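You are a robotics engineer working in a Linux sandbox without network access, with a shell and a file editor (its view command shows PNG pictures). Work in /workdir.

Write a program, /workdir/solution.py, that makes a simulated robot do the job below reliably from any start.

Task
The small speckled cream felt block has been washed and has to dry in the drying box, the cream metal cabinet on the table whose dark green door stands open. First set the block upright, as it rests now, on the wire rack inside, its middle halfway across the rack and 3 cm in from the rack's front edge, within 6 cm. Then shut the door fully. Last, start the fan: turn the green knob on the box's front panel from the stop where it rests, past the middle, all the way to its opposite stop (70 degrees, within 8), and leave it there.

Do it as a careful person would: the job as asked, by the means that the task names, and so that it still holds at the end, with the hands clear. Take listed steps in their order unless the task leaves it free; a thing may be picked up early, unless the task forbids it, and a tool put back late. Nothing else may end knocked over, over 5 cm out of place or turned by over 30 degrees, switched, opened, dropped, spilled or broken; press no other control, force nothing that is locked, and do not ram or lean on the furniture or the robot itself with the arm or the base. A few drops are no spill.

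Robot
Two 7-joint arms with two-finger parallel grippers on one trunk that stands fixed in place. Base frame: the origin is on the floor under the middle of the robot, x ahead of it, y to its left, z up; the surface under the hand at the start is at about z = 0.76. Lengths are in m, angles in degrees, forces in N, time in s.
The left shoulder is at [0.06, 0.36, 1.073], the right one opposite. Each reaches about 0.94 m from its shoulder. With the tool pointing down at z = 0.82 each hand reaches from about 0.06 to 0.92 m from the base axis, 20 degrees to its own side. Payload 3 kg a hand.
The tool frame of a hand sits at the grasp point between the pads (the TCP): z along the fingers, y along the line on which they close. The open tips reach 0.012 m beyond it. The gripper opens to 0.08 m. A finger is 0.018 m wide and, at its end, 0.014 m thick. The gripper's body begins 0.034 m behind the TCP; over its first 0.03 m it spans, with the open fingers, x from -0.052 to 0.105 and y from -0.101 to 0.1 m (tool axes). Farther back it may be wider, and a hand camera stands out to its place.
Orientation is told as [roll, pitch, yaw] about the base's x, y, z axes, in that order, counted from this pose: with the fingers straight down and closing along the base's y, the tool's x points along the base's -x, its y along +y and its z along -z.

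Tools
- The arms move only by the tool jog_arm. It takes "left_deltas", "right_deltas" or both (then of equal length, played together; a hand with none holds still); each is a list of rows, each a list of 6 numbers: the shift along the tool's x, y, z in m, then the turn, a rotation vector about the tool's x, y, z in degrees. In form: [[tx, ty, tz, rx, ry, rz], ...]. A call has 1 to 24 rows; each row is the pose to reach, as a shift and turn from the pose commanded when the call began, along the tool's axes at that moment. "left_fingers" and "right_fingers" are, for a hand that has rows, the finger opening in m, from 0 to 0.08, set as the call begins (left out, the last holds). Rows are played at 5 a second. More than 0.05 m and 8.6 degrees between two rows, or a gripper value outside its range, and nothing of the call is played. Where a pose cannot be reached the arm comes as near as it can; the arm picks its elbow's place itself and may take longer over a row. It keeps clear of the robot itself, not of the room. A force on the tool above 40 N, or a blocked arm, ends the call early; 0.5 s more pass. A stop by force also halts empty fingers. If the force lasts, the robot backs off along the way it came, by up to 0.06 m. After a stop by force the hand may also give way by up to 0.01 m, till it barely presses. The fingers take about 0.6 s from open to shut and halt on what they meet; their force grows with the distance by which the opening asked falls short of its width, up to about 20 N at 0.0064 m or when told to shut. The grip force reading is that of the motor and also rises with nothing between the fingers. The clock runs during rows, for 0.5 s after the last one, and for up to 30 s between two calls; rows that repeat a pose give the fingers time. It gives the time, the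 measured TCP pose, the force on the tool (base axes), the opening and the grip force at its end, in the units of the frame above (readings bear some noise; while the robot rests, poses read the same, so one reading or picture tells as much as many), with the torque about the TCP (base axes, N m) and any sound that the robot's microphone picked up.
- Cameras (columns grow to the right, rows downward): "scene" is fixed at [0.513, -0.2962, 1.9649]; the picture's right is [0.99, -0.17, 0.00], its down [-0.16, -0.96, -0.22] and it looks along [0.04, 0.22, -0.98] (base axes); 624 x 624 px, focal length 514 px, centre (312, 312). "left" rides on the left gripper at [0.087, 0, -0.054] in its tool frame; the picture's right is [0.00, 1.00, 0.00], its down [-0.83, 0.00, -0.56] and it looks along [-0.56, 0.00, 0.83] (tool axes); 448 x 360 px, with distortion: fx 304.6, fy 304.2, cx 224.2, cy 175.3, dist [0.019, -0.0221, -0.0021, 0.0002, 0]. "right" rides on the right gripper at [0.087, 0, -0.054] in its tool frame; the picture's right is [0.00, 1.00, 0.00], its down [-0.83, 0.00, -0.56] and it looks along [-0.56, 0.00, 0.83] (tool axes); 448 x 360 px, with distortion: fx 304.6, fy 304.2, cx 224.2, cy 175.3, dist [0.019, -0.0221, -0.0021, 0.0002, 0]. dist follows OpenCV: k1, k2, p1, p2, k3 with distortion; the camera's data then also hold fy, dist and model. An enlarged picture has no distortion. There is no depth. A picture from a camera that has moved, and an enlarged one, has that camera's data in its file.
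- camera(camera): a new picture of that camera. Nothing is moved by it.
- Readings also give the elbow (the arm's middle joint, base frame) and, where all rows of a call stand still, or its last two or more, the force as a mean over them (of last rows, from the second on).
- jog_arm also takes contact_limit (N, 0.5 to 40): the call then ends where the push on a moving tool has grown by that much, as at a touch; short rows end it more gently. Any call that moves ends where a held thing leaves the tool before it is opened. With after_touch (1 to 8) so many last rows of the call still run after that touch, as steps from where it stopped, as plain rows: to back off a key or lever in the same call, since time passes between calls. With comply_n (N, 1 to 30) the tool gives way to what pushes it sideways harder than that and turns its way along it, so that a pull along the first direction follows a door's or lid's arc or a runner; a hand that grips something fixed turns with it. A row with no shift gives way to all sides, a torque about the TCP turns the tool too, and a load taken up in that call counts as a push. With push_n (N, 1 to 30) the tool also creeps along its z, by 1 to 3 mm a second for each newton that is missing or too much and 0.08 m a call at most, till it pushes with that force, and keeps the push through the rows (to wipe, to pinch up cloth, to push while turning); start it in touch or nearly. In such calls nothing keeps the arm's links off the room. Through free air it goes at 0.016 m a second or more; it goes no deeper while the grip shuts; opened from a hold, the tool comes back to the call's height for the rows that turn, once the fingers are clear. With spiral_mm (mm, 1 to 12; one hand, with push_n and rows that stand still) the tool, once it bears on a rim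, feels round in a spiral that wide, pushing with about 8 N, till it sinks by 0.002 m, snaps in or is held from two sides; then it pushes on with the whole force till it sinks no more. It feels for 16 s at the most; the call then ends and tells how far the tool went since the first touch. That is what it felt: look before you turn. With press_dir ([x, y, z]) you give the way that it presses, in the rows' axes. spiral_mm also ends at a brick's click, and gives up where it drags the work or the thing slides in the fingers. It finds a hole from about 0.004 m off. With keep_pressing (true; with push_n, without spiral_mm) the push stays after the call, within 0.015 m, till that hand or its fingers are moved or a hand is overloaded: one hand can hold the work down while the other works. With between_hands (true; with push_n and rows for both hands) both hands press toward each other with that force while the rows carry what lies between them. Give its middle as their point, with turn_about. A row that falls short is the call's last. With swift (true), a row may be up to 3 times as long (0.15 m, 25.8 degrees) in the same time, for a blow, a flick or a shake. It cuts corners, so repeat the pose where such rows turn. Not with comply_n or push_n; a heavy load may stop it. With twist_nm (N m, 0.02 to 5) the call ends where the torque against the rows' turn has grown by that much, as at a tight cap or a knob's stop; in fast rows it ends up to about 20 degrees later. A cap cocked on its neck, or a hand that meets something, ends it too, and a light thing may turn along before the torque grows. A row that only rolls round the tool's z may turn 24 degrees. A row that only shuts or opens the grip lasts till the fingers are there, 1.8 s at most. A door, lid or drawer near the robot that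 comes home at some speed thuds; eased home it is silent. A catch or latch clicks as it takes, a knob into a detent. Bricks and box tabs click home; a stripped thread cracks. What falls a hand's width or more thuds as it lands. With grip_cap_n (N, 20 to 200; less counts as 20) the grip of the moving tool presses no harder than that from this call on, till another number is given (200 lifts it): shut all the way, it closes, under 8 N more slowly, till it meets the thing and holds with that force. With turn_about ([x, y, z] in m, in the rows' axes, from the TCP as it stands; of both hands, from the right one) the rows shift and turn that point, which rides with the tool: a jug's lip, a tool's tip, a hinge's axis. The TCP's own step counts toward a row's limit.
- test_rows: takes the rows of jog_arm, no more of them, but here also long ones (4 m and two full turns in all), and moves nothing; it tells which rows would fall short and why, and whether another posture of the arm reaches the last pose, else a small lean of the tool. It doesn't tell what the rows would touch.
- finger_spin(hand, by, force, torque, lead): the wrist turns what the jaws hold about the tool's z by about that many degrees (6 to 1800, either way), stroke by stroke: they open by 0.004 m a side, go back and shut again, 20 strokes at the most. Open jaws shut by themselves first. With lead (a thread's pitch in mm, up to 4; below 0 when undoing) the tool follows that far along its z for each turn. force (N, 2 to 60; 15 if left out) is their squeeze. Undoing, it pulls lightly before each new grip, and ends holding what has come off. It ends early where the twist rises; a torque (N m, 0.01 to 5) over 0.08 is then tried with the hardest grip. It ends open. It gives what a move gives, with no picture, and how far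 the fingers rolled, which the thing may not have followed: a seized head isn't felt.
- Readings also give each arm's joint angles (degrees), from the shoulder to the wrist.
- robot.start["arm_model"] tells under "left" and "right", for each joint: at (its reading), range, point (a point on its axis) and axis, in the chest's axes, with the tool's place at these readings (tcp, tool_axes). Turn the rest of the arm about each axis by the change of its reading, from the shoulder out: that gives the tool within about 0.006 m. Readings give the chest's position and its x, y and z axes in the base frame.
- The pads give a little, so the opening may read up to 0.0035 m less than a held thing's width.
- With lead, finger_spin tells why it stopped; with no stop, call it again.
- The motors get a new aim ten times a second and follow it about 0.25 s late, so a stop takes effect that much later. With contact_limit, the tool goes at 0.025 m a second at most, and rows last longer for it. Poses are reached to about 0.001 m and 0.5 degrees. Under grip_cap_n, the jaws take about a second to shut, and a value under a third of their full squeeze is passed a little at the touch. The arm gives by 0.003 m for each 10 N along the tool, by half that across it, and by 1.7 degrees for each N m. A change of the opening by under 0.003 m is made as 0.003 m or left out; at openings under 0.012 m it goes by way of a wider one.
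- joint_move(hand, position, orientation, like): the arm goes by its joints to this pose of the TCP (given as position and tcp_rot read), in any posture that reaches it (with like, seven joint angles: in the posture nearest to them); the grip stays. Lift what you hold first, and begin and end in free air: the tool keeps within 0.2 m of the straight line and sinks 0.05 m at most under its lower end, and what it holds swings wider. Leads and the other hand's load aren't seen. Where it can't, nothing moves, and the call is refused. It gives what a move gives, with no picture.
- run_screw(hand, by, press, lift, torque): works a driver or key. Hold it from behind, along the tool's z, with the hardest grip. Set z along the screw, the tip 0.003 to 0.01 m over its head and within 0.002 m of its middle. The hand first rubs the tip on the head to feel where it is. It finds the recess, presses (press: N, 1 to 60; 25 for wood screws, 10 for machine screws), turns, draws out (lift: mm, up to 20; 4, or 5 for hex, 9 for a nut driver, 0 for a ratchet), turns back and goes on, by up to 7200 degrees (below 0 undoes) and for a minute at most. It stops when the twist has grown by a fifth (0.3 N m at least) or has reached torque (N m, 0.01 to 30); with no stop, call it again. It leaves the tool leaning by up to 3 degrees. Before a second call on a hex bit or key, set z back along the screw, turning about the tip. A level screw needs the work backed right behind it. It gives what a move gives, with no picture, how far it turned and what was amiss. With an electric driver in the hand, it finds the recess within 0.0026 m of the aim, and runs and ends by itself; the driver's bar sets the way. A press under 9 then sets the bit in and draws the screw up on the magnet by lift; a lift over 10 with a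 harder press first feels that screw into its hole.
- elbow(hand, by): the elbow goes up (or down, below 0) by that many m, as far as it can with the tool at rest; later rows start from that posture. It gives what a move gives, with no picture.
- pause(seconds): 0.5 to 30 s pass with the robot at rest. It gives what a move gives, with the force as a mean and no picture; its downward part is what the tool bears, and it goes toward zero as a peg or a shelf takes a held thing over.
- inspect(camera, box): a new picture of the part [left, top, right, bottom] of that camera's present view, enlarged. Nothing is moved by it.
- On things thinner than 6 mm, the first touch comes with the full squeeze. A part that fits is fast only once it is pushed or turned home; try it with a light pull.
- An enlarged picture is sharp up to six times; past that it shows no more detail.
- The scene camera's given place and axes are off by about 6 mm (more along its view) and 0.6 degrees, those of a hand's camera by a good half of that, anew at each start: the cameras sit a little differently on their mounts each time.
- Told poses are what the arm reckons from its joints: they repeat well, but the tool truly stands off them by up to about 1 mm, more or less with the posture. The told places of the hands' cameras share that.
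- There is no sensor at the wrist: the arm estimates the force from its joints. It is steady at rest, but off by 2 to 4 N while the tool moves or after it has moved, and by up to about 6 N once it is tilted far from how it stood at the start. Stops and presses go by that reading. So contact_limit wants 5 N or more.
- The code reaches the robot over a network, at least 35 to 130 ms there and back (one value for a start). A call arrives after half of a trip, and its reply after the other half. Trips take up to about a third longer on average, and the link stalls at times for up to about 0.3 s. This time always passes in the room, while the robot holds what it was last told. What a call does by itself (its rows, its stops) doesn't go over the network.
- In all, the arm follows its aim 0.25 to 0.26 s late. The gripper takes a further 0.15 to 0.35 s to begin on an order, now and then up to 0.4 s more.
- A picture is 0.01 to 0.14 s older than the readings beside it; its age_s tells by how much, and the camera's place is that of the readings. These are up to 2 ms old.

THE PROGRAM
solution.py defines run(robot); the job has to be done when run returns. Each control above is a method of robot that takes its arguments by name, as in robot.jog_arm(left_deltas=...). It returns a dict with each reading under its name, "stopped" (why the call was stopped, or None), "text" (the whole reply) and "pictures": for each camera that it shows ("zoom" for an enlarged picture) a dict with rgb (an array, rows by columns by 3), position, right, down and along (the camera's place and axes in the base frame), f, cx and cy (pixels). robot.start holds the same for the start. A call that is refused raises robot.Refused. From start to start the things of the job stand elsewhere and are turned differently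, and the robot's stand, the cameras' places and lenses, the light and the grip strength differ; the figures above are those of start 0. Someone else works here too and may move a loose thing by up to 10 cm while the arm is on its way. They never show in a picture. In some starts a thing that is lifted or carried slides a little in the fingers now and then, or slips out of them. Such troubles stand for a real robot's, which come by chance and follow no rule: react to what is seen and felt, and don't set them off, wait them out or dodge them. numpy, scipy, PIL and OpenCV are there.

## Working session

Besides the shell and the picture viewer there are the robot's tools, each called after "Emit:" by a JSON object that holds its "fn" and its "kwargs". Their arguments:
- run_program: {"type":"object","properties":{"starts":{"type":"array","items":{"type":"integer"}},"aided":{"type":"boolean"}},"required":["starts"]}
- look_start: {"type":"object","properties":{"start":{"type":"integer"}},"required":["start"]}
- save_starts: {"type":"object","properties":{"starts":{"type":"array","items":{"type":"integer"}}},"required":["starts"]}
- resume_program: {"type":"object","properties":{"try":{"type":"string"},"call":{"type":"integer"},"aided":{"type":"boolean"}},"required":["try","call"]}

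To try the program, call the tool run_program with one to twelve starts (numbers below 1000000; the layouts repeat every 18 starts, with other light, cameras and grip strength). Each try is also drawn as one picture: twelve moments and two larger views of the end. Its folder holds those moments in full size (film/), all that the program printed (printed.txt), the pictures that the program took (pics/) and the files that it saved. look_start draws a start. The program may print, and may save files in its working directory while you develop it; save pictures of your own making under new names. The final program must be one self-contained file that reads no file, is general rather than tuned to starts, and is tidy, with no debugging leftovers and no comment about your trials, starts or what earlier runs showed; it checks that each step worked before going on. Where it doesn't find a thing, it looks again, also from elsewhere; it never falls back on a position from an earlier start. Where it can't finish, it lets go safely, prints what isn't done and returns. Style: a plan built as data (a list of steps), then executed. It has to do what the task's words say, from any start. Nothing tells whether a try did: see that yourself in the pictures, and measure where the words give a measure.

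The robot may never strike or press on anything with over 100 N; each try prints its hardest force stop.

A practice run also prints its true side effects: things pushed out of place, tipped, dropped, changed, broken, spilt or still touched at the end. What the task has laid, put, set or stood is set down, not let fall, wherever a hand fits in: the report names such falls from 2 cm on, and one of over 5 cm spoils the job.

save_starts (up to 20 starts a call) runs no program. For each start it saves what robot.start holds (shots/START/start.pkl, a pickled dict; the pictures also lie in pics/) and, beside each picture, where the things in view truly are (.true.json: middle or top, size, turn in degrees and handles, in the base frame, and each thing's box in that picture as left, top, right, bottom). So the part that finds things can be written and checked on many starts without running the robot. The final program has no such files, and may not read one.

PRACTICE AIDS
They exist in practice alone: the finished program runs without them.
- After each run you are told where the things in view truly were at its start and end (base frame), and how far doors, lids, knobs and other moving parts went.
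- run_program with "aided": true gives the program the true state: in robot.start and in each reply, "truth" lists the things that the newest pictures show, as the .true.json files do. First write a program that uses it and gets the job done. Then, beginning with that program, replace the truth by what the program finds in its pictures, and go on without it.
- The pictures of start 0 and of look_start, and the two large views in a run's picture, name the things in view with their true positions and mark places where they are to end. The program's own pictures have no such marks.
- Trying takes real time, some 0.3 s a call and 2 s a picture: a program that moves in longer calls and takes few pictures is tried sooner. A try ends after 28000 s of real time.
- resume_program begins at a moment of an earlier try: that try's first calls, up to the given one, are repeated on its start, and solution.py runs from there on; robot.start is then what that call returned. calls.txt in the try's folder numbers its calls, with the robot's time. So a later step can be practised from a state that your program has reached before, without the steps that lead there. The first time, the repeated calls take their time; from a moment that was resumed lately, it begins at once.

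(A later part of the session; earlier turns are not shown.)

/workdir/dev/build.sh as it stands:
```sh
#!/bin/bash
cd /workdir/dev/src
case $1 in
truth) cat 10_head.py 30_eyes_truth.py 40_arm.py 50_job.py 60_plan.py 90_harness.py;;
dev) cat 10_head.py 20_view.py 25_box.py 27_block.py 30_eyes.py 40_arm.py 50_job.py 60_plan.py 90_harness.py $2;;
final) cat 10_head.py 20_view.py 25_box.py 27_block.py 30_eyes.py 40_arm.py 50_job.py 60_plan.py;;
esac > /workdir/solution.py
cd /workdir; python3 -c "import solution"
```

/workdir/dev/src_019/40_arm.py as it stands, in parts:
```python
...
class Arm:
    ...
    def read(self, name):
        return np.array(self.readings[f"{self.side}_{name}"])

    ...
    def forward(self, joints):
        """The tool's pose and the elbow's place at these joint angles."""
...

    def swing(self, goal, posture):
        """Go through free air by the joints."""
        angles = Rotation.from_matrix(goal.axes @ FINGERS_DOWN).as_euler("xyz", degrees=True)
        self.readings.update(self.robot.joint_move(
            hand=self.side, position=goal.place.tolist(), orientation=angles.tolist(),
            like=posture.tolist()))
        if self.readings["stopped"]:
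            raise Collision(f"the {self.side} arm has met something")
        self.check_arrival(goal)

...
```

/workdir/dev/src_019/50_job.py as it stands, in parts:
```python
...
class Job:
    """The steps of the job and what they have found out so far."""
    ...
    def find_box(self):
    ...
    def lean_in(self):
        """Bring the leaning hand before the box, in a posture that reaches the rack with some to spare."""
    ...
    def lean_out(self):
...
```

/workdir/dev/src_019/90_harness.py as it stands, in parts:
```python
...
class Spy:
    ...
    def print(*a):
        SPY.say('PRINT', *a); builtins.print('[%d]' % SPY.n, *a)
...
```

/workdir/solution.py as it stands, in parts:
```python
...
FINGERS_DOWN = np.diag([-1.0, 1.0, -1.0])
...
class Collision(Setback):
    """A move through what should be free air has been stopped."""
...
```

Emit:
{"fn": "run_program", "kwargs": {"starts": [125,540014], "aided": true}}

```text
start 125: the program crashed; ended at 34 s after 17 calls; force stops 0; side effects: none; picture: runs/021_start125/film.png
truly, at the start (base frame, m): felt block middle [0.426, 0.068, 0.774], turned 15.0 degrees; drying box rack top [0.97, -0.37, 0.802], turned -90.0 degrees; drying box door middle [0.702, -0.242, 0.887], turned to 88.0 degrees (shut 0.0, open 110.0); drying box knob middle [0.844, -0.554, 0.84], turned to -35.0 degrees (shut -35.0, open 35.0); wooden plaque middle [0.645, -0.03, 0.768], turned -81.0 degrees; berry coaster middle [0.655, 0.155, 0.767], turned -10.0 degrees; drying box plug middle [0.77, -0.748, 0.92], turned -180.0 degrees; cork facing middle [0.42, 0.3, 0.761], turned -90.0 degrees
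truly, at the end (base frame, m): felt block middle [0.426, 0.068, 0.774], turned 15.0 degrees; drying box door middle [0.702, -0.242, 0.887], turned to 88.0 degrees (shut 0.0, open 110.0); drying box knob middle [0.844, -0.554, 0.84], turned to -35.0 degrees (shut -35.0, open 35.0); drying box cord middle [0.822, -0.69, 0.791]; drying box plug middle [0.77, -0.748, 0.92], turned -180.0 degrees; sponge middle [0.8, -0.105, 0.776]; drying box fan middle [1.111, -0.365, 0.895], turned to 0.0 degrees (shut 0.0, open 360.0); wooden plaque middle [0.645, -0.03, 0.768], turned -81.0 degrees
truly, parts that move: drying box door turns from 0 (shut) to 110 (open) degrees: 88 at the start, 88 to 88 on the way, 88 at the end; drying box knob turns from -35 (shut) to 35 (open) degrees: -35 at the start, -35 to -35 on the way, -35 at the end; drying box fan turns from 0 (shut) to 360 (open) degrees: 0 at the start, 0 to 0 on the way, 0 at the end
[10] ok      [ -12.   11.    5.  101.   -1.   68. -167.] [ -43.   44.   26.  114.  -59.  -10. -163.] [ -43.   44.   26.  114.  -62.   -9. -159.]
[15] ok      [ -10.   11.    2.  101.   -0.   67. -168.] [ -43.   44.   26.  114.  -59.  -10. -163.] [ -43.   44.   25.  114.  -60.  -10. -162.]
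[17] REFUSED [ -45.   43.   28.  115.  -61.   -8. -162.] [  -8.   11.    0.  101.   -0.   68. -168.] it found no way there; nothing moved off 0.079 sink 0.241
calls 17 sim time 33.8 cpu 2
Traceback (most recent call last):
  File "solution.py", line 1268, in run
    try: _run(SPY)
         ~~~~^^^^^
  File "solution.py", line 1294, in _run
    if job.leaning: job.lean_out()
                    ~~~~~~~~~~~~^^
  File "solution.py", line 976, in lean_out
    self.swing(self.right, self.gate())
    ~~~~~~~~~~^^^^^^^^^^^^^^^^^^^^^^^^^
  File "solution.py", line 782, in swing
    arm.swing(goal, posture)
    ~~~~~~~~~^^^^^^^^^^^^^^^
  File "solution.py", line 1279, in swing
    inner(goal, posture)
    ~~~~~^^^^^^^^^^^^^^^
  File "solution.py", line 690, in swing
    self.readings.update(self.robot.joint_move(
                         ~~~~~~~~~~~~~~~~~~~~~^
  File "solution.py", line 1223, in call
    o = getattr(s.r, name)(**kw); s.up(o)
Refused: it found no way there; nothing moved

start 540014: the program ran to its end; ended at 171 s after 58 calls; force stops 0; side effects: none; picture: runs/021_start540014/film.png
truly, at the start (base frame, m): felt block middle [0.394, 0.225, 0.774], turned -10.0 degrees; drying box rack top [1.02, -0.22, 0.802], turned -90.0 degrees; drying box door middle [0.752, -0.092, 0.887], turned to 88.0 degrees (shut 0.0, open 110.0); drying box knob middle [0.894, -0.404, 0.84], turned to -35.0 degrees (shut -35.0, open 35.0); wooden plaque middle [0.695, 0.12, 0.768], turned -81.0 degrees; berry coaster middle [0.705, 0.305, 0.767], turned -10.0 degrees; drying box plug middle [0.82, -0.598, 0.92], turned -180.0 degrees; sponge middle [0.85, 0.045, 0.776]; blue flower coaster middle [0.67, 0.415, 0.767], turned -50.0 degrees; wax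 tin middle [0.85, 0.245, 0.77], turned -90.0 degrees
truly, at the end (base frame, m): felt block middle [0.394, 0.225, 0.774], turned -10.0 degrees; drying box rack top [1.02, -0.22, 0.802], turned -90.0 degrees; drying box door middle [0.752, -0.092, 0.887], turned to 88.0 degrees (shut 0.0, open 110.0); old plaque middle [0.47, 0.615, 0.769], turned -90.0 degrees; cork facing middle [0.47, 0.45, 0.761], turned -90.0 degrees
truly, parts that move: drying box door turns from 0 (shut) to 110 (open) degrees: 88 at the start, 88 to 88 on the way, 88 at the end; drying box knob turns from -35 (shut) to 35 (open) degrees: -35 at the start, -35 to -35 on the way, -35 at the end; drying box fan turns from 0 (shut) to 360 (open) degrees: 0 at the start, 0 to 0 on the way, 0 at the end
[11] ok      [   4.   21.    2.   88.   -1.   72. -154.] [ -11.   44.    8.  106.  -53.  -10. -147.] [ -12.   44.    9.  105.  -54.  -10. -147.]
[16] ok      [   4.   21.    2.   88.   -1.   72. -154.] [ -11.   44.    8.  106.  -53.  -10. -147.] [ -10.   44.    7.  105.  -54.  -11. -146.]
[21] ok      [   4.   21.    2.   88.   -1.   72. -154.] [ -11.   44.    8.  106.  -53.  -10. -147.] [ -12.   44.    9.  105.  -54.  -10. -146.]
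[26] ok      [   3.   21.    4.   88.   -1.   71. -154.] [ -11.   44.    8.  106.  -53.  -10. -147.] [ -11.   44.    8.  106.  -50.  -11. -149.]
[31] ok      [   2.   21.    4.   87.   -1.   72. -154.] [ -11.   44.    8.  106.  -53.  -10. -147.] [ -11.   44.    8.  106.  -54.  -10. -146.]
[36] ok      [   4.   21.    2.   88.   -1.   71. -154.] [ -11.   44.    8.  106.  -53.  -10. -147.] [ -11.   44.    7.  106.  -54.  -11. -146.]
[41] ok      [   5.   21.    1.   87.   -0.   72. -154.] [ -11.   44.    8.  106.  -53.  -10. -147.] [ -11.   44.    7.  106.  -54.  -11. -146.]
[46] ok      [   3.   21.    4.   88.   -1.   72. -153.] [ -11.   44.    8.  106.  -53.  -10. -147.] [ -11.   44.    8.  105.  -55.  -10. -144.]
[51] ok      [   3.   21.    3.   88.   -1.   71. -153.] [ -11.   44.    8.  106.  -53.  -10. -147.] [ -12.   44.    9.  105.  -55.  -10. -146.]
[56] ok      [   4.   21.    2.   88.   -1.   72. -154.] [ -11.   44.    8.  106.  -53.  -10. -147.] [ -12.   44.    9.  105.  -54.  -10. -146.]
[58] [[-164.  -99. -164.    6. -164.  -33. -209.]
 [ 164.   99.  164.  174.  164.  179.  119.]]
calls 58 sim time 171.2 cpu 19
```

```bash
cd /workdir && cat > dev/x_gate.py <<'EOF'


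def _run(robot):
    job = Job(robot); job.find_box(); arm = job.right
    inner = arm.swing; n = [0]
    def swing(goal, posture):
        q = arm.read("joint angles"); n[0] += 1
        for k in range(8):
            try:
                inner(goal, posture + (k > 3) * np.random.uniform(-3, 3, 7))
                if k: print('ok after', k, arm.read("joint angles").round())
                return
            except robot.Refused as e:
                if k == 0: print('REFUSED swing', n[0], q.round(), posture.round())
        half = (q + posture) / 2
        inner(arm.forward(half)[0], half); inner(goal, posture); print('ok by halves')
    arm.swing = swing
    for i in range(25):
        job.lean_in(); job.lean_out()
    print('swings', n)
EOF
dev/build.sh dev ../x_gate.py
```

```text
(no output)
```

Emit:
{"fn": "run_program", "kwargs": {"starts": [125,540014], "aided": true}}

```text
start 125: the program ran to its end; ended at 200 s after 108 calls; force stops 0; side effects: none; picture: runs/022_start125/film.png
truly, at the start (base frame, m): felt block middle [0.426, 0.068, 0.774], turned 15.0 degrees; drying box rack top [0.97, -0.37, 0.802], turned -90.0 degrees; drying box door middle [0.702, -0.242, 0.887], turned to 88.0 degrees (shut 0.0, open 110.0); drying box knob middle [0.844, -0.554, 0.84], turned to -35.0 degrees (shut -35.0, open 35.0); wooden plaque middle [0.645, -0.03, 0.768], turned -81.0 degrees; berry coaster middle [0.655, 0.155, 0.767], turned -10.0 degrees; drying box plug middle [0.77, -0.748, 0.92], turned -180.0 degrees; cork facing middle [0.42, 0.3, 0.761], turned -90.0 degrees
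truly, at the end (base frame, m): felt block middle [0.426, 0.068, 0.774], turned 15.0 degrees; drying box door middle [0.702, -0.242, 0.887], turned to 88.0 degrees (shut 0.0, open 110.0); drying box knob middle [0.844, -0.554, 0.84], turned to -35.0 degrees (shut -35.0, open 35.0); drying box cord middle [0.822, -0.69, 0.791]
truly, parts that move: drying box door turns from 0 (shut) to 110 (open) degrees: 88 at the start, 88 to 88 on the way, 88 at the end; drying box knob turns from -35 (shut) to 35 (open) degrees: -35 at the start, -35 to -35 on the way, -35 at the end; drying box fan turns from 0 (shut) to 360 (open) degrees: 0 at the start, 0 to 0 on the way, 0 at the end
[49] REFUSED swing 32 [  -8.   12.    1.  101.   -0.   68. -167.] [ -43.   44.   25.  114.  -59.  -10. -163.]
[50] ok after 1 [ -43.   44.   26.  114.  -60.   -9. -162.]
[108] swings [75]
calls 108 sim time 200.1 cpu 13

start 540014: the program ran to its end; ended at 234 s after 108 calls; force stops 0; side effects: none; picture: runs/022_start540014/film.png
truly, at the start (base frame, m): felt block middle [0.394, 0.225, 0.774], turned -10.0 degrees; drying box rack top [1.02, -0.22, 0.802], turned -90.0 degrees; drying box door middle [0.752, -0.092, 0.887], turned to 88.0 degrees (shut 0.0, open 110.0); drying box knob middle [0.894, -0.404, 0.84], turned to -35.0 degrees (shut -35.0, open 35.0); wooden plaque middle [0.695, 0.12, 0.768], turned -81.0 degrees; berry coaster middle [0.705, 0.305, 0.767], turned -10.0 degrees; drying box plug middle [0.82, -0.598, 0.92], turned -180.0 degrees; sponge middle [0.85, 0.045, 0.776]; blue flower coaster middle [0.67, 0.415, 0.767], turned -50.0 degrees; wax tin middle [0.85, 0.245, 0.77], turned -90.0 degrees
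truly, at the end (base frame, m): felt block middle [0.394, 0.225, 0.774], turned -10.0 degrees; drying box rack top [1.02, -0.22, 0.802], turned -90.0 degrees; drying box door middle [0.752, -0.092, 0.887], turned to 88.0 degrees (shut 0.0, open 110.0); old plaque middle [0.47, 0.615, 0.769], turned -90.0 degrees; cork facing middle [0.47, 0.45, 0.761], turned -90.0 degrees
truly, parts that move: drying box door turns from 0 (shut) to 110 (open) degrees: 88 at the start, 88 to 88 on the way, 88 at the end; drying box knob turns from -35 (shut) to 35 (open) degrees: -35 at the start, -35 to -35 on the way, -35 at the end; drying box fan turns from 0 (shut) to 360 (open) degrees: 0 at the start, 0 to 0 on the way, 0 at the end
[108] swings [75]
calls 108 sim time 234.4 cpu 45
```

```bash
cd /workdir && python3 - <<'EOF'
p='dev/src/40_arm.py'; s=open(p).read()
old=s[s.index('    def swing(self, goal, posture):'):s.index('        if self.readings["stopped"]:\n            raise Collision(f"the {self.side} arm has met')]
new='''    def swing(self, goal, posture, attempts=3):
        """Go through free air by the joints. A refused call moves nothing and may be made again."""
        angles = Rotation.from_matrix(goal.axes @ FINGERS_DOWN).as_euler("xyz", degrees=True)
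        try:
            self.readings.update(self.robot.joint_move(
                hand=self.side, position=goal.place.tolist(), orientation=angles.tolist(),
                like=posture.tolist()))
        except self.robot.Refused:
            if attempts == 1:
                raise
            self.swing(goal, posture, attempts - 1)
'''
open(p,'w').write(s.replace(old,new))
p='dev/src/50_job.py'; s=open(p).read(); print(repr(s[-40:])); 
q=open('dev/src/60_plan.py').read(); print(repr(q[:40]))
open(p,'w').write(s.rstrip('\n')+'\n'+'\n'*(2-(len(q)-len(q.lstrip('\n')))))
EOF
dev/build.sh final && diff dev/final_019.py solution.py; python3 - <<'EOF'
import re
s=open('/workdir/solution.py').read()
print('triple blanks',len(re.findall(r'\n\n\n\n',s)),'longest line',max(map(len,s.split('\n'))),'open(' in s)
EOF
cp solution.py dev/final_023.py
```

```text
'                arm.set_fingers(OPEN)\n\n\n'
'\n# -------------------------------------'
358,360c358,362
<     def evidence(angle):
<         match = match_outline(view, box._replace(door=angle), 0)
<         return np.minimum(match.strengths[match.on_door], 0.3).sum()
---
>     def evidence(angle, lever=0):
>         """With a lever of 1, edges count by their distance from the hinge, which tells the angle best."""
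>         match = match_outline(view, box._replace(door=angle), 0.001)
>         weights = np.abs(match.points[match.on_door, 0]) ** lever
>         return np.minimum(match.strengths[match.on_door], 0.3) @ weights
363c365
<     angle = max(np.maximum(0, rough + np.arange(-1, 1.1, 0.25)), key=evidence)
---
>     angle = max(np.maximum(0, rough + np.arange(-4.5, 4.6, 0.5)), key=lambda angle: evidence(angle, 1))
685,686c687,688
<     def swing(self, goal, posture):
<         """Go through free air by the joints."""
---
>     def swing(self, goal, posture, attempts=3):
>         """Go through free air by the joints. A refused call moves nothing and may be made again."""
688,690c690,697
<         self.readings.update(self.robot.joint_move(
<             hand=self.side, position=goal.place.tolist(), orientation=angles.tolist(),
<             like=posture.tolist()))
---
>         try:
>             self.readings.update(self.robot.joint_move(
>                 hand=self.side, position=goal.place.tolist(), orientation=angles.tolist(),
>                 like=posture.tolist()))
>         except self.robot.Refused:
>             if attempts == 1:
>                 raise
>             self.swing(goal, posture, attempts - 1)
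1149d1155
< 
triple blanks 0 longest line 119 False
```

Emit:
{"fn": "run_program", "kwargs": {"starts": [2016,2017,2018,2019,2020,2021,2022,2023,2024,2025,2026,2027]}}

```text
start 2016: the program ran to its end; ended at 183 s after 128 calls; force stops 0; side effects: none; picture: runs/023_start2016/film.png
truly, at the start (base frame, m): felt block middle [0.393, 0.249, 0.774], turned -85.0 degrees; drying box door middle [0.752, -0.092, 0.887], turned to 88.0 degrees (shut 0.0, open 110.0); drying box knob middle [0.894, -0.404, 0.84], turned to -35.0 degrees (shut -35.0, open 35.0); wooden plaque middle [0.695, 0.12, 0.768], turned -81.0 degrees
truly, at the end (base frame, m): felt block middle [0.953, -0.214, 0.816], turned -75.0 degrees; drying box rack top [1.02, -0.22, 0.802], turned -90.0 degrees; drying box door middle [0.901, -0.226, 0.887], turned to -0.0 degrees (shut 0.0, open 110.0); drying box knob middle [0.894, -0.404, 0.84], turned to 35.0 degrees (shut -35.0, open 35.0); drying box cord middle [0.872, -0.54, 0.791]; drying box plug middle [0.82, -0.598, 0.92], turned -180.0 degrees; old plaque middle [0.47, 0.615, 0.769], turned -90.0 degrees; cork facing middle [0.47, 0.45, 0.761], turned -90.0 degrees; drying box fan middle [1.161, -0.215, 0.895], turned to 85937.8 degrees (shut 0.0, open 360.0)
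truly, parts that move: drying box door turns from 0 (shut) to 110 (open) degrees: 88 at the start, -0 to 88 on the way, -0 at the end; drying box knob turns from -35 (shut) to 35 (open) degrees: -35 at the start, -35 to 35 on the way, 35 at the end; drying box fan turns from 0 (shut) to 360 (open) degrees: 0 at the start, 0 to 85937.8 on the way, 85937.8 at the end; press plate slides from 0 (shut) to 14 (open) mm: -0 at the start, -0 to -0 on the way, -0 at the end; press screw turns from 0 (shut) to 1620 (open) degrees: 0 at the start, 0 to 0 on the way, 0 at the end
Could not bring the block to the box: the block has slipped out of the fingers.
Could not set the block on the rack: the block has slid in the fingers.
Could not set the block on the rack: the block has slipped out of the fingers.
The block is on the rack, the door is shut and the knob is at its far stop.

start 2017: the program ran to its end; ended at 141 s after 88 calls; force stops 0; side effects: none; picture: runs/023_start2017/film.png
truly, at the start (base frame, m): felt block middle [0.423, 0.072, 0.774], turned 144.0 degrees; drying box rack top [1.02, -0.22, 0.802], turned -90.0 degrees; drying box door middle [0.752, -0.092, 0.887], turned to 88.0 degrees (shut 0.0, open 110.0); drying box knob middle [0.894, -0.404, 0.84], turned to -35.0 degrees (shut -35.0, open 35.0); drying box plug middle [0.82, -0.598, 0.92], turned -180.0 degrees
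truly, at the end (base frame, m): felt block middle [0.952, -0.214, 0.816], turned -165.0 degrees; drying box rack top [1.02, -0.22, 0.802], turned -90.0 degrees; drying box door middle [0.901, -0.226, 0.887], turned to -0.0 degrees (shut 0.0, open 110.0); drying box knob middle [0.894, -0.404, 0.84], turned to 34.1 degrees (shut -35.0, open 35.0); drying box cord middle [0.872, -0.54, 0.791]; drying box plug middle [0.82, -0.598, 0.92], turned -180.0 degrees; old plaque middle [0.47, 0.615, 0.769], turned -90.0 degrees; cork facing middle [0.47, 0.45, 0.761], turned -90.0 degrees; drying box fan middle [1.161, -0.215, 0.895], turned to 90738.7 degrees (shut 0.0, open 360.0)
truly, parts that move: drying box door turns from 0 (shut) to 110 (open) degrees: 88 at the start, -0 to 88 on the way, -0 at the end; drying box knob turns from -35 (shut) to 35 (open) degrees: -35 at the start, -35 to 34.1 on the way, 34.1 at the end; drying box fan turns from 0 (shut) to 360 (open) degrees: 0 at the start, 0 to 90738.7 on the way, 90738.7 at the end; press plate slides from 0 (shut) to 14 (open) mm: -0 at the start, -0 to -0 on the way, -0 at the end; press screw turns from 0 (shut) to 1620 (open) degrees: 0 at the start, 0 to 0 on the way, 0 at the end
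The block is on the rack, the door is shut and the knob is at its far stop.

start 2018: the program ran to its end; ended at 185 s after 135 calls; force stops 0; side effects: none; picture: runs/023_start2018/film.png
truly, at the start (base frame, m): felt block middle [0.368, 0.151, 0.774], turned -130.0 degrees; drying box rack top [0.97, -0.27, 0.802], turned -90.0 degrees; drying box door middle [0.702, -0.142, 0.887], turned to 88.0 degrees (shut 0.0, open 110.0); drying box knob middle [0.844, -0.454, 0.84], turned to -35.0 degrees (shut -35.0, open 35.0); wooden plaque middle [0.645, 0.07, 0.768], turned -81.0 degrees; berry coaster middle [0.655, 0.255, 0.767], turned -10.0 degrees; sponge middle [0.8, -0.005, 0.776]; blue flower coaster middle [0.62, 0.365, 0.767], turned -50.0 degrees; wax tin middle [0.8, 0.195, 0.77], turned -90.0 degrees
truly, at the end (base frame, m): felt block middle [0.913, -0.268, 0.816], turned -165.0 degrees; drying box rack top [0.97, -0.27, 0.802], turned -90.0 degrees; drying box door middle [0.851, -0.276, 0.887], turned to -0.0 degrees (shut 0.0, open 110.0); drying box knob middle [0.844, -0.454, 0.84], turned to 34.8 degrees (shut -35.0, open 35.0); drying box cord middle [0.822, -0.59, 0.791]; drying box plug middle [0.77, -0.648, 0.92], turned -180.0 degrees; old plaque middle [0.42, 0.565, 0.769], turned -90.0 degrees; cork facing middle [0.42, 0.4, 0.761], turned -90.0 degrees; drying box fan middle [1.111, -0.265, 0.895], turned to 82000.2 degrees (shut 0.0, open 360.0)
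truly, parts that move: drying box door turns from 0 (shut) to 110 (open) degrees: 88 at the start, -0 to 88 on the way, -0 at the end; drying box knob turns from -35 (shut) to 35 (open) degrees: -35 at the start, -35 to 34.8 on the way, 34.8 at the end; drying box fan turns from 0 (shut) to 360 (open) degrees: 0 at the start, 0 to 82000.2 on the way, 82000.2 at the end; press plate slides from 0 (shut) to 14 (open) mm: -0 at the start, -0 to -0 on the way, -0 at the end; press screw turns from 0 (shut) to 1620 (open) degrees: 0 at the start, 0 to 0 on the way, 0 at the end
Could not bring the block to the box: the block has slipped out of the fingers.
Could not bring the block to the box: the block has slipped out of the fingers.
Could not set the block on the rack: the block has slid in the fingers.
The block is on the rack, the door is shut and the knob is at its far stop.

start 2019: the program ran to its end; ended at 150 s after 87 calls; force stops 0; side effects: none; picture: runs/023_start2019/film.png
truly, at the start (base frame, m): felt block middle [0.266, 0.102, 0.774], turned -25.0 degrees; drying box rack top [0.87, -0.27, 0.802], turned -90.0 degrees; drying box door middle [0.602, -0.142, 0.887], turned to 88.0 degrees (shut 0.0, open 110.0); drying box knob middle [0.744, -0.454, 0.84], turned to -35.0 degrees (shut -35.0, open 35.0); wooden plaque middle [0.545, 0.07, 0.768], turned -81.0 degrees; sponge middle [0.7, -0.005, 0.776]; drying box plug middle [0.67, -0.648, 0.92], turned -180.0 degrees; wax tin middle [0.7, 0.195, 0.77], turned -90.0 degrees; berry coaster middle [0.555, 0.255, 0.767], turned -10.0 degrees; press screw middle [0.97, 0.12, 0.963], turned to 0.0 degrees (shut 0.0, open 1620.0); mixing cup middle [0.682, 0.308, 0.795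], turned -90.0 degrees
truly, at the end (base frame, m): felt block middle [0.811, -0.262, 0.816], turned 15.0 degrees; drying box rack top [0.87, -0.27, 0.802], turned -90.0 degrees; drying box door middle [0.751, -0.276, 0.887], turned to -0.0 degrees (shut 0.0, open 110.0); drying box knob middle [0.744, -0.454, 0.84], turned to 34.4 degrees (shut -35.0, open 35.0); drying box cord middle [0.722, -0.59, 0.791]; drying box plug middle [0.67, -0.648, 0.92], turned -180.0 degrees; old plaque middle [0.32, 0.565, 0.769], turned -90.0 degrees; plain coaster middle [0.545, 0.49, 0.767], turned -90.0 degrees; cork facing middle [0.32, 0.4, 0.761], turned -90.0 degrees; 34 mm flat brush middle [0.428, 0.702, 0.774], turned -155.0 degrees; blue flower coaster middle [0.52, 0.365, 0.767], turned -50.0 degrees; drying box fan middle [1.011, -0.265, 0.895], turned to 102067.7 degrees (shut 0.0, open 360.0)
truly, parts that move: drying box door turns from 0 (shut) to 110 (open) degrees: 88 at the start, -0 to 88 on the way, -0 at the end; drying box knob turns from -35 (shut) to 35 (open) degrees: -35 at the start, -35 to 34.4 on the way, 34.4 at the end; press screw turns from 0 (shut) to 1620 (open) degrees: 0 at the start, 0 to 0 on the way, 0 at the end; press plate slides from 0 (shut) to 14 (open) mm: -0 at the start, -0 to -0 on the way, -0 at the end; press ram slides from 0 (shut) to 36 (open) mm: 0 at the start, 0 to 0 on the way, 0 at the end; drying box fan turns from 0 (shut) to 360 (open) degrees: 0 at the start, 0 to 102068 on the way, 102068 at the end
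The block is on the rack, the door is shut and the knob is at its far stop.

start 2020: the program ran to its end; ended at 174 s after 111 calls; force stops 0; side effects: none; picture: runs/023_start2020/film.png
truly, at the start (base frame, m): felt block middle [0.567, 0.348, 0.774], turned 91.0 degrees; drying box rack top [1.02, -0.22, 0.802], turned -90.0 degrees; drying box door middle [0.752, -0.092, 0.887], turned to 88.0 degrees (shut 0.0, open 110.0); drying box knob middle [0.894, -0.404, 0.84], turned to -35.0 degrees (shut -35.0, open 35.0); wooden plaque middle [0.695, 0.12, 0.768], turned -81.0 degrees; berry coaster middle [0.705, 0.305, 0.767], turned -10.0 degrees; drying box plug middle [0.82, -0.598, 0.92], turned -180.0 degrees; sponge middle [0.85, 0.045, 0.776]; blue flower coaster middle [0.67, 0.415, 0.767], turned -50.0 degrees; wax tin middle [0.85, 0.245, 0.77], turned -90.0 degrees; mixing cup middle [0.832, 0.358, 0.795], turned -90.0 degrees; cork facing middle [0.47, 0.45, 0.761], turned -90.0 degrees
truly, at the end (base frame, m): felt block middle [0.953, -0.214, 0.816], turned 105.0 degrees; drying box rack top [1.02, -0.22, 0.802], turned -90.0 degrees; drying box door middle [0.901, -0.226, 0.887], turned to -0.0 degrees (shut 0.0, open 110.0); drying box knob middle [0.894, -0.404, 0.84], turned to 34.4 degrees (shut -35.0, open 35.0); drying box cord middle [0.872, -0.54, 0.791]; drying box plug middle [0.82, -0.598, 0.92], turned -180.0 degrees; old plaque middle [0.47, 0.615, 0.769], turned -90.0 degrees; cork facing middle [0.47, 0.45, 0.761], turned -90.0 degrees; drying box fan middle [1.161, -0.215, 0.895], turned to 85614.1 degrees (shut 0.0, open 360.0)
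truly, parts that move: drying box door turns from 0 (shut) to 110 (open) degrees: 88 at the start, -0 to 88 on the way, -0 at the end; drying box knob turns from -35 (shut) to 35 (open) degrees: -35 at the start, -35 to 34.4 on the way, 34.4 at the end; drying box fan turns from 0 (shut) to 360 (open) degrees: 0 at the start, 0 to 85614.1 on the way, 85614.1 at the end; press plate slides from 0 (shut) to 14 (open) mm: -0 at the start, -0 to -0 on the way, -0 at the end; press screw turns from 0 (shut) to 1620 (open) degrees: 0 at the start, 0 to 0 on the way, 0 at the end
The block is on the rack, the door is shut and the knob is at its far stop.

start 2021: the program ran to its end; ended at 139 s after 89 calls; force stops 0; side effects: none; picture: runs/023_start2021/film.png
truly, at the start (base frame, m): felt block middle [0.417, 0.081, 0.774], turned -66.0 degrees; drying box rack top [0.97, -0.17, 0.802], turned -90.0 degrees; drying box door middle [0.702, -0.042, 0.887], turned to 88.0 degrees (shut 0.0, open 110.0); drying box knob middle [0.844, -0.354, 0.84], turned to -35.0 degrees (shut -35.0, open 35.0); wooden plaque middle [0.645, 0.17, 0.768], turned -81.0 degrees; sponge middle [0.8, 0.095, 0.776]; berry coaster middle [0.655, 0.355, 0.767], turned -10.0 degrees; drying box plug middle [0.77, -0.548, 0.92], turned -180.0 degrees
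truly, at the end (base frame, m): felt block middle [0.912, -0.168, 0.816], turned -75.0 degrees; drying box rack top [0.97, -0.17, 0.802], turned -90.0 degrees; drying box door middle [0.851, -0.176, 0.887], turned to -0.0 degrees (shut 0.0, open 110.0); drying box knob middle [0.844, -0.354, 0.84], turned to 34.4 degrees (shut -35.0, open 35.0); drying box cord middle [0.822, -0.49, 0.791]; drying box plug middle [0.77, -0.548, 0.92], turned -180.0 degrees; cork facing middle [0.42, 0.5, 0.761], turned -90.0 degrees; old plaque middle [0.42, 0.665, 0.769], turned -90.0 degrees; drying box fan middle [1.111, -0.165, 0.895], turned to 91709.7 degrees (shut 0.0, open 360.0)
truly, parts that move: drying box door turns from 0 (shut) to 110 (open) degrees: 88 at the start, -0 to 88 on the way, -0 at the end; drying box knob turns from -35 (shut) to 35 (open) degrees: -35 at the start, -35 to 34.4 on the way, 34.4 at the end; drying box fan turns from 0 (shut) to 360 (open) degrees: 0 at the start, 0 to 91709.7 on the way, 91709.7 at the end; press plate slides from 0 (shut) to 14 (open) mm: -0 at the start, -0 to -0 on the way, -0 at the end; press ram slides from 0 (shut) to 36 (open) mm: 0 at the start, 0 to 0 on the way, 0 at the end; press screw turns from 0 (shut) to 1620 (open) degrees: 0 at the start, 0 to 0 on the way, 0 at the end
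The block is on the rack, the door is shut and the knob is at its far stop.

start 2022: the program ran to its end; ended at 138 s after 89 calls; force stops 0; side effects: none; picture: runs/023_start2022/film.png
truly, at the start (base frame, m): felt block middle [0.406, -0.011, 0.774], turned -61.0 degrees; drying box rack top [0.97, -0.32, 0.802], turned -90.0 degrees; drying box door middle [0.702, -0.192, 0.887], turned to 88.0 degrees (shut 0.0, open 110.0); drying box knob middle [0.844, -0.504, 0.84], turned to -35.0 degrees (shut -35.0, open 35.0); wooden plaque middle [0.645, 0.02, 0.768], turned -81.0 degrees; sponge middle [0.8, -0.055, 0.776]; berry coaster middle [0.655, 0.205, 0.767], turned -10.0 degrees; wax tin middle [0.8, 0.145, 0.77], turned -90.0 degrees; mixing cup middle [0.782, 0.258, 0.795], turned -90.0 degrees; blue flower coaster middle [0.62, 0.315, 0.767], turned -50.0 degrees; bead bowl middle [0.9, 0.24, 0.783], turned -90.0 degrees; press screw middle [1.07, 0.07, 0.963], turned to 0.0 degrees (shut 0.0, open 1620.0)
truly, at the end (base frame, m): felt block middle [0.911, -0.314, 0.816], turned -75.0 degrees; drying box rack top [0.97, -0.32, 0.802], turned -90.0 degrees; drying box door middle [0.851, -0.326, 0.887], turned to -0.0 degrees (shut 0.0, open 110.0); drying box knob middle [0.844, -0.504, 0.84], turned to 34.6 degrees (shut -35.0, open 35.0); drying box cord middle [0.822, -0.64, 0.791]; drying box plug middle [0.77, -0.698, 0.92], turned -180.0 degrees; old plaque middle [0.42, 0.515, 0.769], turned -90.0 degrees; 34 mm flat brush middle [0.528, 0.652, 0.774], turned -155.0 degrees; cork facing middle [0.42, 0.35, 0.761], turned -90.0 degrees; drying box fan middle [1.111, -0.315, 0.895], turned to 85560.2 degrees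 (shut 0.0, open 360.0)
truly, parts that move: drying box door turns from 0 (shut) to 110 (open) degrees: 88 at the start, -0 to 88 on the way, -0 at the end; drying box knob turns from -35 (shut) to 35 (open) degrees: -35 at the start, -35 to 34.6 on the way, 34.6 at the end; press screw turns from 0 (shut) to 1620 (open) degrees: 0 at the start, 0 to 0 on the way, 0 at the end; drying box fan turns from 0 (shut) to 360 (open) degrees: 0 at the start, 0 to 85560.2 on the way, 85560.2 at the end; press plate slides from 0 (shut) to 14 (open) mm: -0 at the start, -0 to -0 on the way, -0 at the end; press ram slides from 0 (shut) to 36 (open) mm: 0 at the start, 0 to 0 on the way, 0 at the end
The block is on the rack, the door is shut and the knob is at its far stop.

start 2023: the program ran to its end; ended at 141 s after 92 calls; force stops 0; side effects: none; picture: runs/023_start2023/film.png
truly, at the start (base frame, m): felt block middle [0.482, 0.215, 0.774], turned -153.0 degrees; drying box rack top [1.02, -0.37, 0.802], turned -90.0 degrees; drying box door middle [0.752, -0.242, 0.887], turned to 88.0 degrees (shut 0.0, open 110.0); drying box knob middle [0.894, -0.554, 0.84], turned to -35.0 degrees (shut -35.0, open 35.0); wooden plaque middle [0.695, -0.03, 0.768], turned -81.0 degrees; berry coaster middle [0.705, 0.155, 0.767], turned -10.0 degrees; blue flower coaster middle [0.67, 0.265, 0.767], turned -50.0 degrees; cork facing middle [0.47, 0.3, 0.761], turned -90.0 degrees; wax tin middle [0.85, 0.095, 0.77], turned -90.0 degrees; mixing cup middle [0.832, 0.208, 0.795], turned -90.0 degrees; sponge middle [0.85, -0.105, 0.776]
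truly, at the end (base frame, m): felt block middle [0.961, -0.364, 0.816], turned -165.0 degrees; drying box rack top [1.02, -0.37, 0.802], turned -90.0 degrees; drying box door middle [0.901, -0.376, 0.887], turned to -0.0 degrees (shut 0.0, open 110.0); drying box knob middle [0.894, -0.554, 0.84], turned to 34.2 degrees (shut -35.0, open 35.0); drying box cord middle [0.872, -0.69, 0.791]; drying box plug middle [0.82, -0.748, 0.92], turned -180.0 degrees; old plaque middle [0.47, 0.465, 0.769], turned -90.0 degrees; drying box fan middle [1.161, -0.365, 0.895], turned to 83834.1 degrees (shut 0.0, open 360.0)
truly, parts that move: drying box door turns from 0 (shut) to 110 (open) degrees: 88 at the start, -0 to 88 on the way, -0 at the end; drying box knob turns from -35 (shut) to 35 (open) degrees: -35 at the start, -35 to 34.4 on the way, 34.2 at the end; drying box fan turns from 0 (shut) to 360 (open) degrees: 0 at the start, 0 to 83834.1 on the way, 83834.1 at the end; press plate slides from 0 (shut) to 14 (open) mm: -0 at the start, -0 to -0 on the way, -0 at the end; press ram slides from 0 (shut) to 36 (open) mm: 0 at the start, 0 to 0 on the way, 0 at the end; press screw turns from 0 (shut) to 1620 (open) degrees: 0 at the start, 0 to 0 on the way, 0 at the end
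The block is on the rack, the door is shut and the knob is at its far stop.

start 2024: the program ran to its end; ended at 174 s after 111 calls; force stops 0; side effects: none; picture: runs/023_start2024/film.png
truly, at the start (base frame, m): felt block middle [0.423, 0.344, 0.774], turned -148.0 degrees; drying box rack top [0.97, -0.17, 0.802], turned -90.0 degrees; drying box door middle [0.702, -0.042, 0.887], turned to 88.0 degrees (shut 0.0, open 110.0); drying box knob middle [0.844, -0.354, 0.84], turned to -35.0 degrees (shut -35.0, open 35.0); wooden plaque middle [0.645, 0.17, 0.768], turned -81.0 degrees; drying box plug middle [0.77, -0.548, 0.92], turned 180.0 degrees; berry coaster middle [0.655, 0.355, 0.767], turned -10.0 degrees; sponge middle [0.8, 0.095, 0.776]; wax tin middle [0.8, 0.295, 0.77], turned -90.0 degrees; drying box cord middle [0.821, -0.49, 0.791]; blue flower coaster middle [0.62, 0.465, 0.767], turned -50.0 degrees; mixing cup middle [0.782, 0.408, 0.795], turned -90.0 degrees
truly, at the end (base frame, m): felt block middle [0.914, -0.168, 0.816], turned -166.0 degrees; drying box rack top [0.97, -0.17, 0.802], turned -90.0 degrees; drying box door middle [0.851, -0.176, 0.887], turned to -0.0 degrees (shut 0.0, open 110.0); drying box knob middle [0.844, -0.354, 0.84], turned to 34.8 degrees (shut -35.0, open 35.0); drying box cord middle [0.821, -0.49, 0.791]; drying box plug middle [0.77, -0.548, 0.92], turned 180.0 degrees; cork facing middle [0.42, 0.5, 0.761], turned -90.0 degrees; drying box fan middle [1.111, -0.165, 0.895], turned to 94407.0 degrees (shut 0.0, open 360.0)
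truly, parts that move: drying box door turns from 0 (shut) to 110 (open) degrees: 88 at the start, -0 to 88 on the way, -0 at the end; drying box knob turns from -35 (shut) to 35 (open) degrees: -35 at the start, -35 to 34.8 on the way, 34.8 at the end; press plate slides from 0 (shut) to 14 (open) mm: -0 at the start, -0 to -0 on the way, -0 at the end; press ram slides from 0 (shut) to 36 (open) mm: 0 at the start, 0 to 0 on the way, 0 at the end; press screw turns from 0 (shut) to 1620 (open) degrees: 0 at the start, 0 to 0 on the way, 0 at the end; drying box fan turns from 0 (shut) to 360 (open) degrees: 0 at the start, 0 to 94407 on the way, 94407 at the end
The block is on the rack, the door is shut and the knob is at its far stop.

start 2025: the program ran to its end; ended at 141 s after 91 calls; force stops 0; side effects: none; picture: runs/023_start2025/film.png
truly, at the start (base frame, m): felt block middle [0.425, -0.064, 0.774], turned 32.0 degrees; drying box rack top [0.87, -0.47, 0.802], turned -90.0 degrees; drying box door middle [0.602, -0.342, 0.887], turned to 88.0 degrees (shut 0.0, open 110.0); drying box knob middle [0.744, -0.654, 0.84], turned to -35.0 degrees (shut -35.0, open 35.0); wooden plaque middle [0.545, -0.13, 0.768], turned -81.0 degrees; berry coaster middle [0.555, 0.055, 0.767], turned -10.0 degrees; blue flower coaster middle [0.52, 0.165, 0.767], turned -50.0 degrees; cork facing middle [0.32, 0.2, 0.761], turned -90.0 degrees; wax tin middle [0.7, -0.005, 0.77], turned -90.0 degrees; mixing cup middle [0.682, 0.108, 0.795], turned -90.0 degrees; drying box plug middle [0.67, -0.848, 0.92], turned -180.0 degrees; sponge middle [0.7, -0.205, 0.776]
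truly, at the end (base frame, m): felt block middle [0.814, -0.466, 0.816], turned 14.0 degrees; drying box rack top [0.87, -0.47, 0.802], turned -90.0 degrees; drying box door middle [0.751, -0.476, 0.887], turned to -0.0 degrees (shut 0.0, open 110.0); drying box knob middle [0.744, -0.654, 0.84], turned to 34.5 degrees (shut -35.0, open 35.0); drying box cord middle [0.722, -0.79, 0.791]; drying box plug middle [0.67, -0.848, 0.92], turned -180.0 degrees; old plaque middle [0.32, 0.365, 0.769], turned -90.0 degrees; drying box fan middle [1.011, -0.465, 0.895], turned to 87663.9 degrees (shut 0.0, open 360.0)
truly, parts that move: drying box door turns from 0 (shut) to 110 (open) degrees: 88 at the start, -0 to 88 on the way, -0 at the end; drying box knob turns from -35 (shut) to 35 (open) degrees: -35 at the start, -35 to 34.5 on the way, 34.5 at the end; drying box fan turns from 0 (shut) to 360 (open) degrees: 0 at the start, 0 to 87663.9 on the way, 87663.9 at the end; press plate slides from 0 (shut) to 14 (open) mm: -0 at the start, -0 to -0 on the way, -0 at the end; press ram slides from 0 (shut) to 36 (open) mm: 0 at the start, 0 to 0 on the way, 0 at the end; press screw turns from 0 (shut) to 1620 (open) degrees: 0 at the start, 0 to 0 on the way, 0 at the end
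The block is on the rack, the door is shut and the knob is at its far stop.

start 2026: the program ran to its end; ended at 175 s after 119 calls; force stops 0; side effects: none; picture: runs/023_start2026/film.png
truly, at the start (base frame, m): felt block middle [0.458, 0.261, 0.774], turned -82.0 degrees; drying box rack top [1.02, -0.22, 0.802], turned -90.0 degrees; drying box door middle [0.752, -0.092, 0.887], turned to 88.0 degrees (shut 0.0, open 110.0); drying box knob middle [0.894, -0.404, 0.84], turned to -35.0 degrees (shut -35.0, open 35.0); wooden plaque middle [0.695, 0.12, 0.768], turned -81.0 degrees; drying box plug middle [0.82, -0.598, 0.92], turned 180.0 degrees; berry coaster middle [0.705, 0.305, 0.767], turned -10.0 degrees; sponge middle [0.85, 0.045, 0.776]; wax tin middle [0.85, 0.245, 0.77], turned -90.0 degrees; mixing cup middle [0.832, 0.358, 0.795], turned -90.0 degrees
truly, at the end (base frame, m): felt block middle [0.952, -0.214, 0.816], turned -76.0 degrees; drying box rack top [1.02, -0.22, 0.802], turned -90.0 degrees; drying box door middle [0.901, -0.226, 0.887], turned to -0.0 degrees (shut 0.0, open 110.0); drying box knob middle [0.894, -0.404, 0.84], turned to 34.5 degrees (shut -35.0, open 35.0); drying box cord middle [0.871, -0.54, 0.791]; drying box plug middle [0.82, -0.598, 0.92], turned 180.0 degrees; cork facing middle [0.47, 0.45, 0.761], turned -90.0 degrees; drying box fan middle [1.161, -0.215, 0.895], turned to 85668.1 degrees (shut 0.0, open 360.0)
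truly, parts that move: drying box door turns from 0 (shut) to 110 (open) degrees: 88 at the start, -0 to 88 on the way, -0 at the end; drying box knob turns from -35 (shut) to 35 (open) degrees: -35 at the start, -35 to 34.5 on the way, 34.5 at the end; drying box fan turns from 0 (shut) to 360 (open) degrees: 0 at the start, 0 to 85668.1 on the way, 85668.1 at the end; press plate slides from 0 (shut) to 14 (open) mm: -0 at the start, -0 to -0 on the way, -0 at the end; press ram slides from 0 (shut) to 36 (open) mm: 0 at the start, 0 to 0 on the way, 0 at the end; press screw turns from 0 (shut) to 1620 (open) degrees: 0 at the start, 0 to 0 on the way, 0 at the end
Could not bring the block to the box: the block has slipped out of the fingers.
Could not set the block on the rack: the block has met something on its way in.
The block is on the rack, the door is shut and the knob is at its far stop.

start 2027: the program ran to its end; ended at 142 s after 91 calls; force stops 0; side effects: none; picture: runs/023_start2027/film.png
truly, at the start (base frame, m): felt block middle [0.459, 0.252, 0.774], turned -161.0 degrees; drying box rack top [0.92, -0.22, 0.802], turned -90.0 degrees; drying box door middle [0.652, -0.092, 0.887], turned to 88.0 degrees (shut 0.0, open 110.0); drying box knob middle [0.794, -0.404, 0.84], turned to -35.0 degrees (shut -35.0, open 35.0); drying box plug middle [0.72, -0.598, 0.92], turned -180.0 degrees; wooden plaque middle [0.595, 0.12, 0.768], turned -81.0 degrees; drying box cord middle [0.772, -0.54, 0.791]; berry coaster middle [0.605, 0.305, 0.767], turned -10.0 degrees; sponge middle [0.75, 0.045, 0.776]
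truly, at the end (base frame, m): felt block middle [0.862, -0.216, 0.816], turned -165.0 degrees; drying box door middle [0.801, -0.226, 0.887], turned to -0.0 degrees (shut 0.0, open 110.0); drying box knob middle [0.794, -0.404, 0.84], turned to 34.7 degrees (shut -35.0, open 35.0); drying box cord middle [0.772, -0.54, 0.791]; drying box plug middle [0.72, -0.598, 0.92], turned -180.0 degrees; old plaque middle [0.37, 0.615, 0.769], turned -90.0 degrees; cork facing middle [0.37, 0.45, 0.761], turned -90.0 degrees; plain coaster middle [0.595, 0.54, 0.767], turned -90.0 degrees; blue flower coaster middle [0.57, 0.415, 0.767], turned -50.0 degrees; drying box fan middle [1.061, -0.215, 0.895], turned to 85937.8 degrees (shut 0.0, open 360.0)
truly, parts that move: drying box door turns from 0 (shut) to 110 (open) degrees: 88 at the start, -0 to 88 on the way, -0 at the end; drying box knob turns from -35 (shut) to 35 (open) degrees: -35 at the start, -35 to 34.7 on the way, 34.7 at the end; drying box fan turns from 0 (shut) to 360 (open) degrees: 0 at the start, 0 to 85937.8 on the way, 85937.8 at the end; press plate slides from 0 (shut) to 14 (open) mm: -0 at the start, -0 to -0 on the way, -0 at the end; press screw turns from 0 (shut) to 1620 (open) degrees: 0 at the start, 0 to 0 on the way, 0 at the end
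The block is on the rack, the door is shut and the knob is at its far stop.
```

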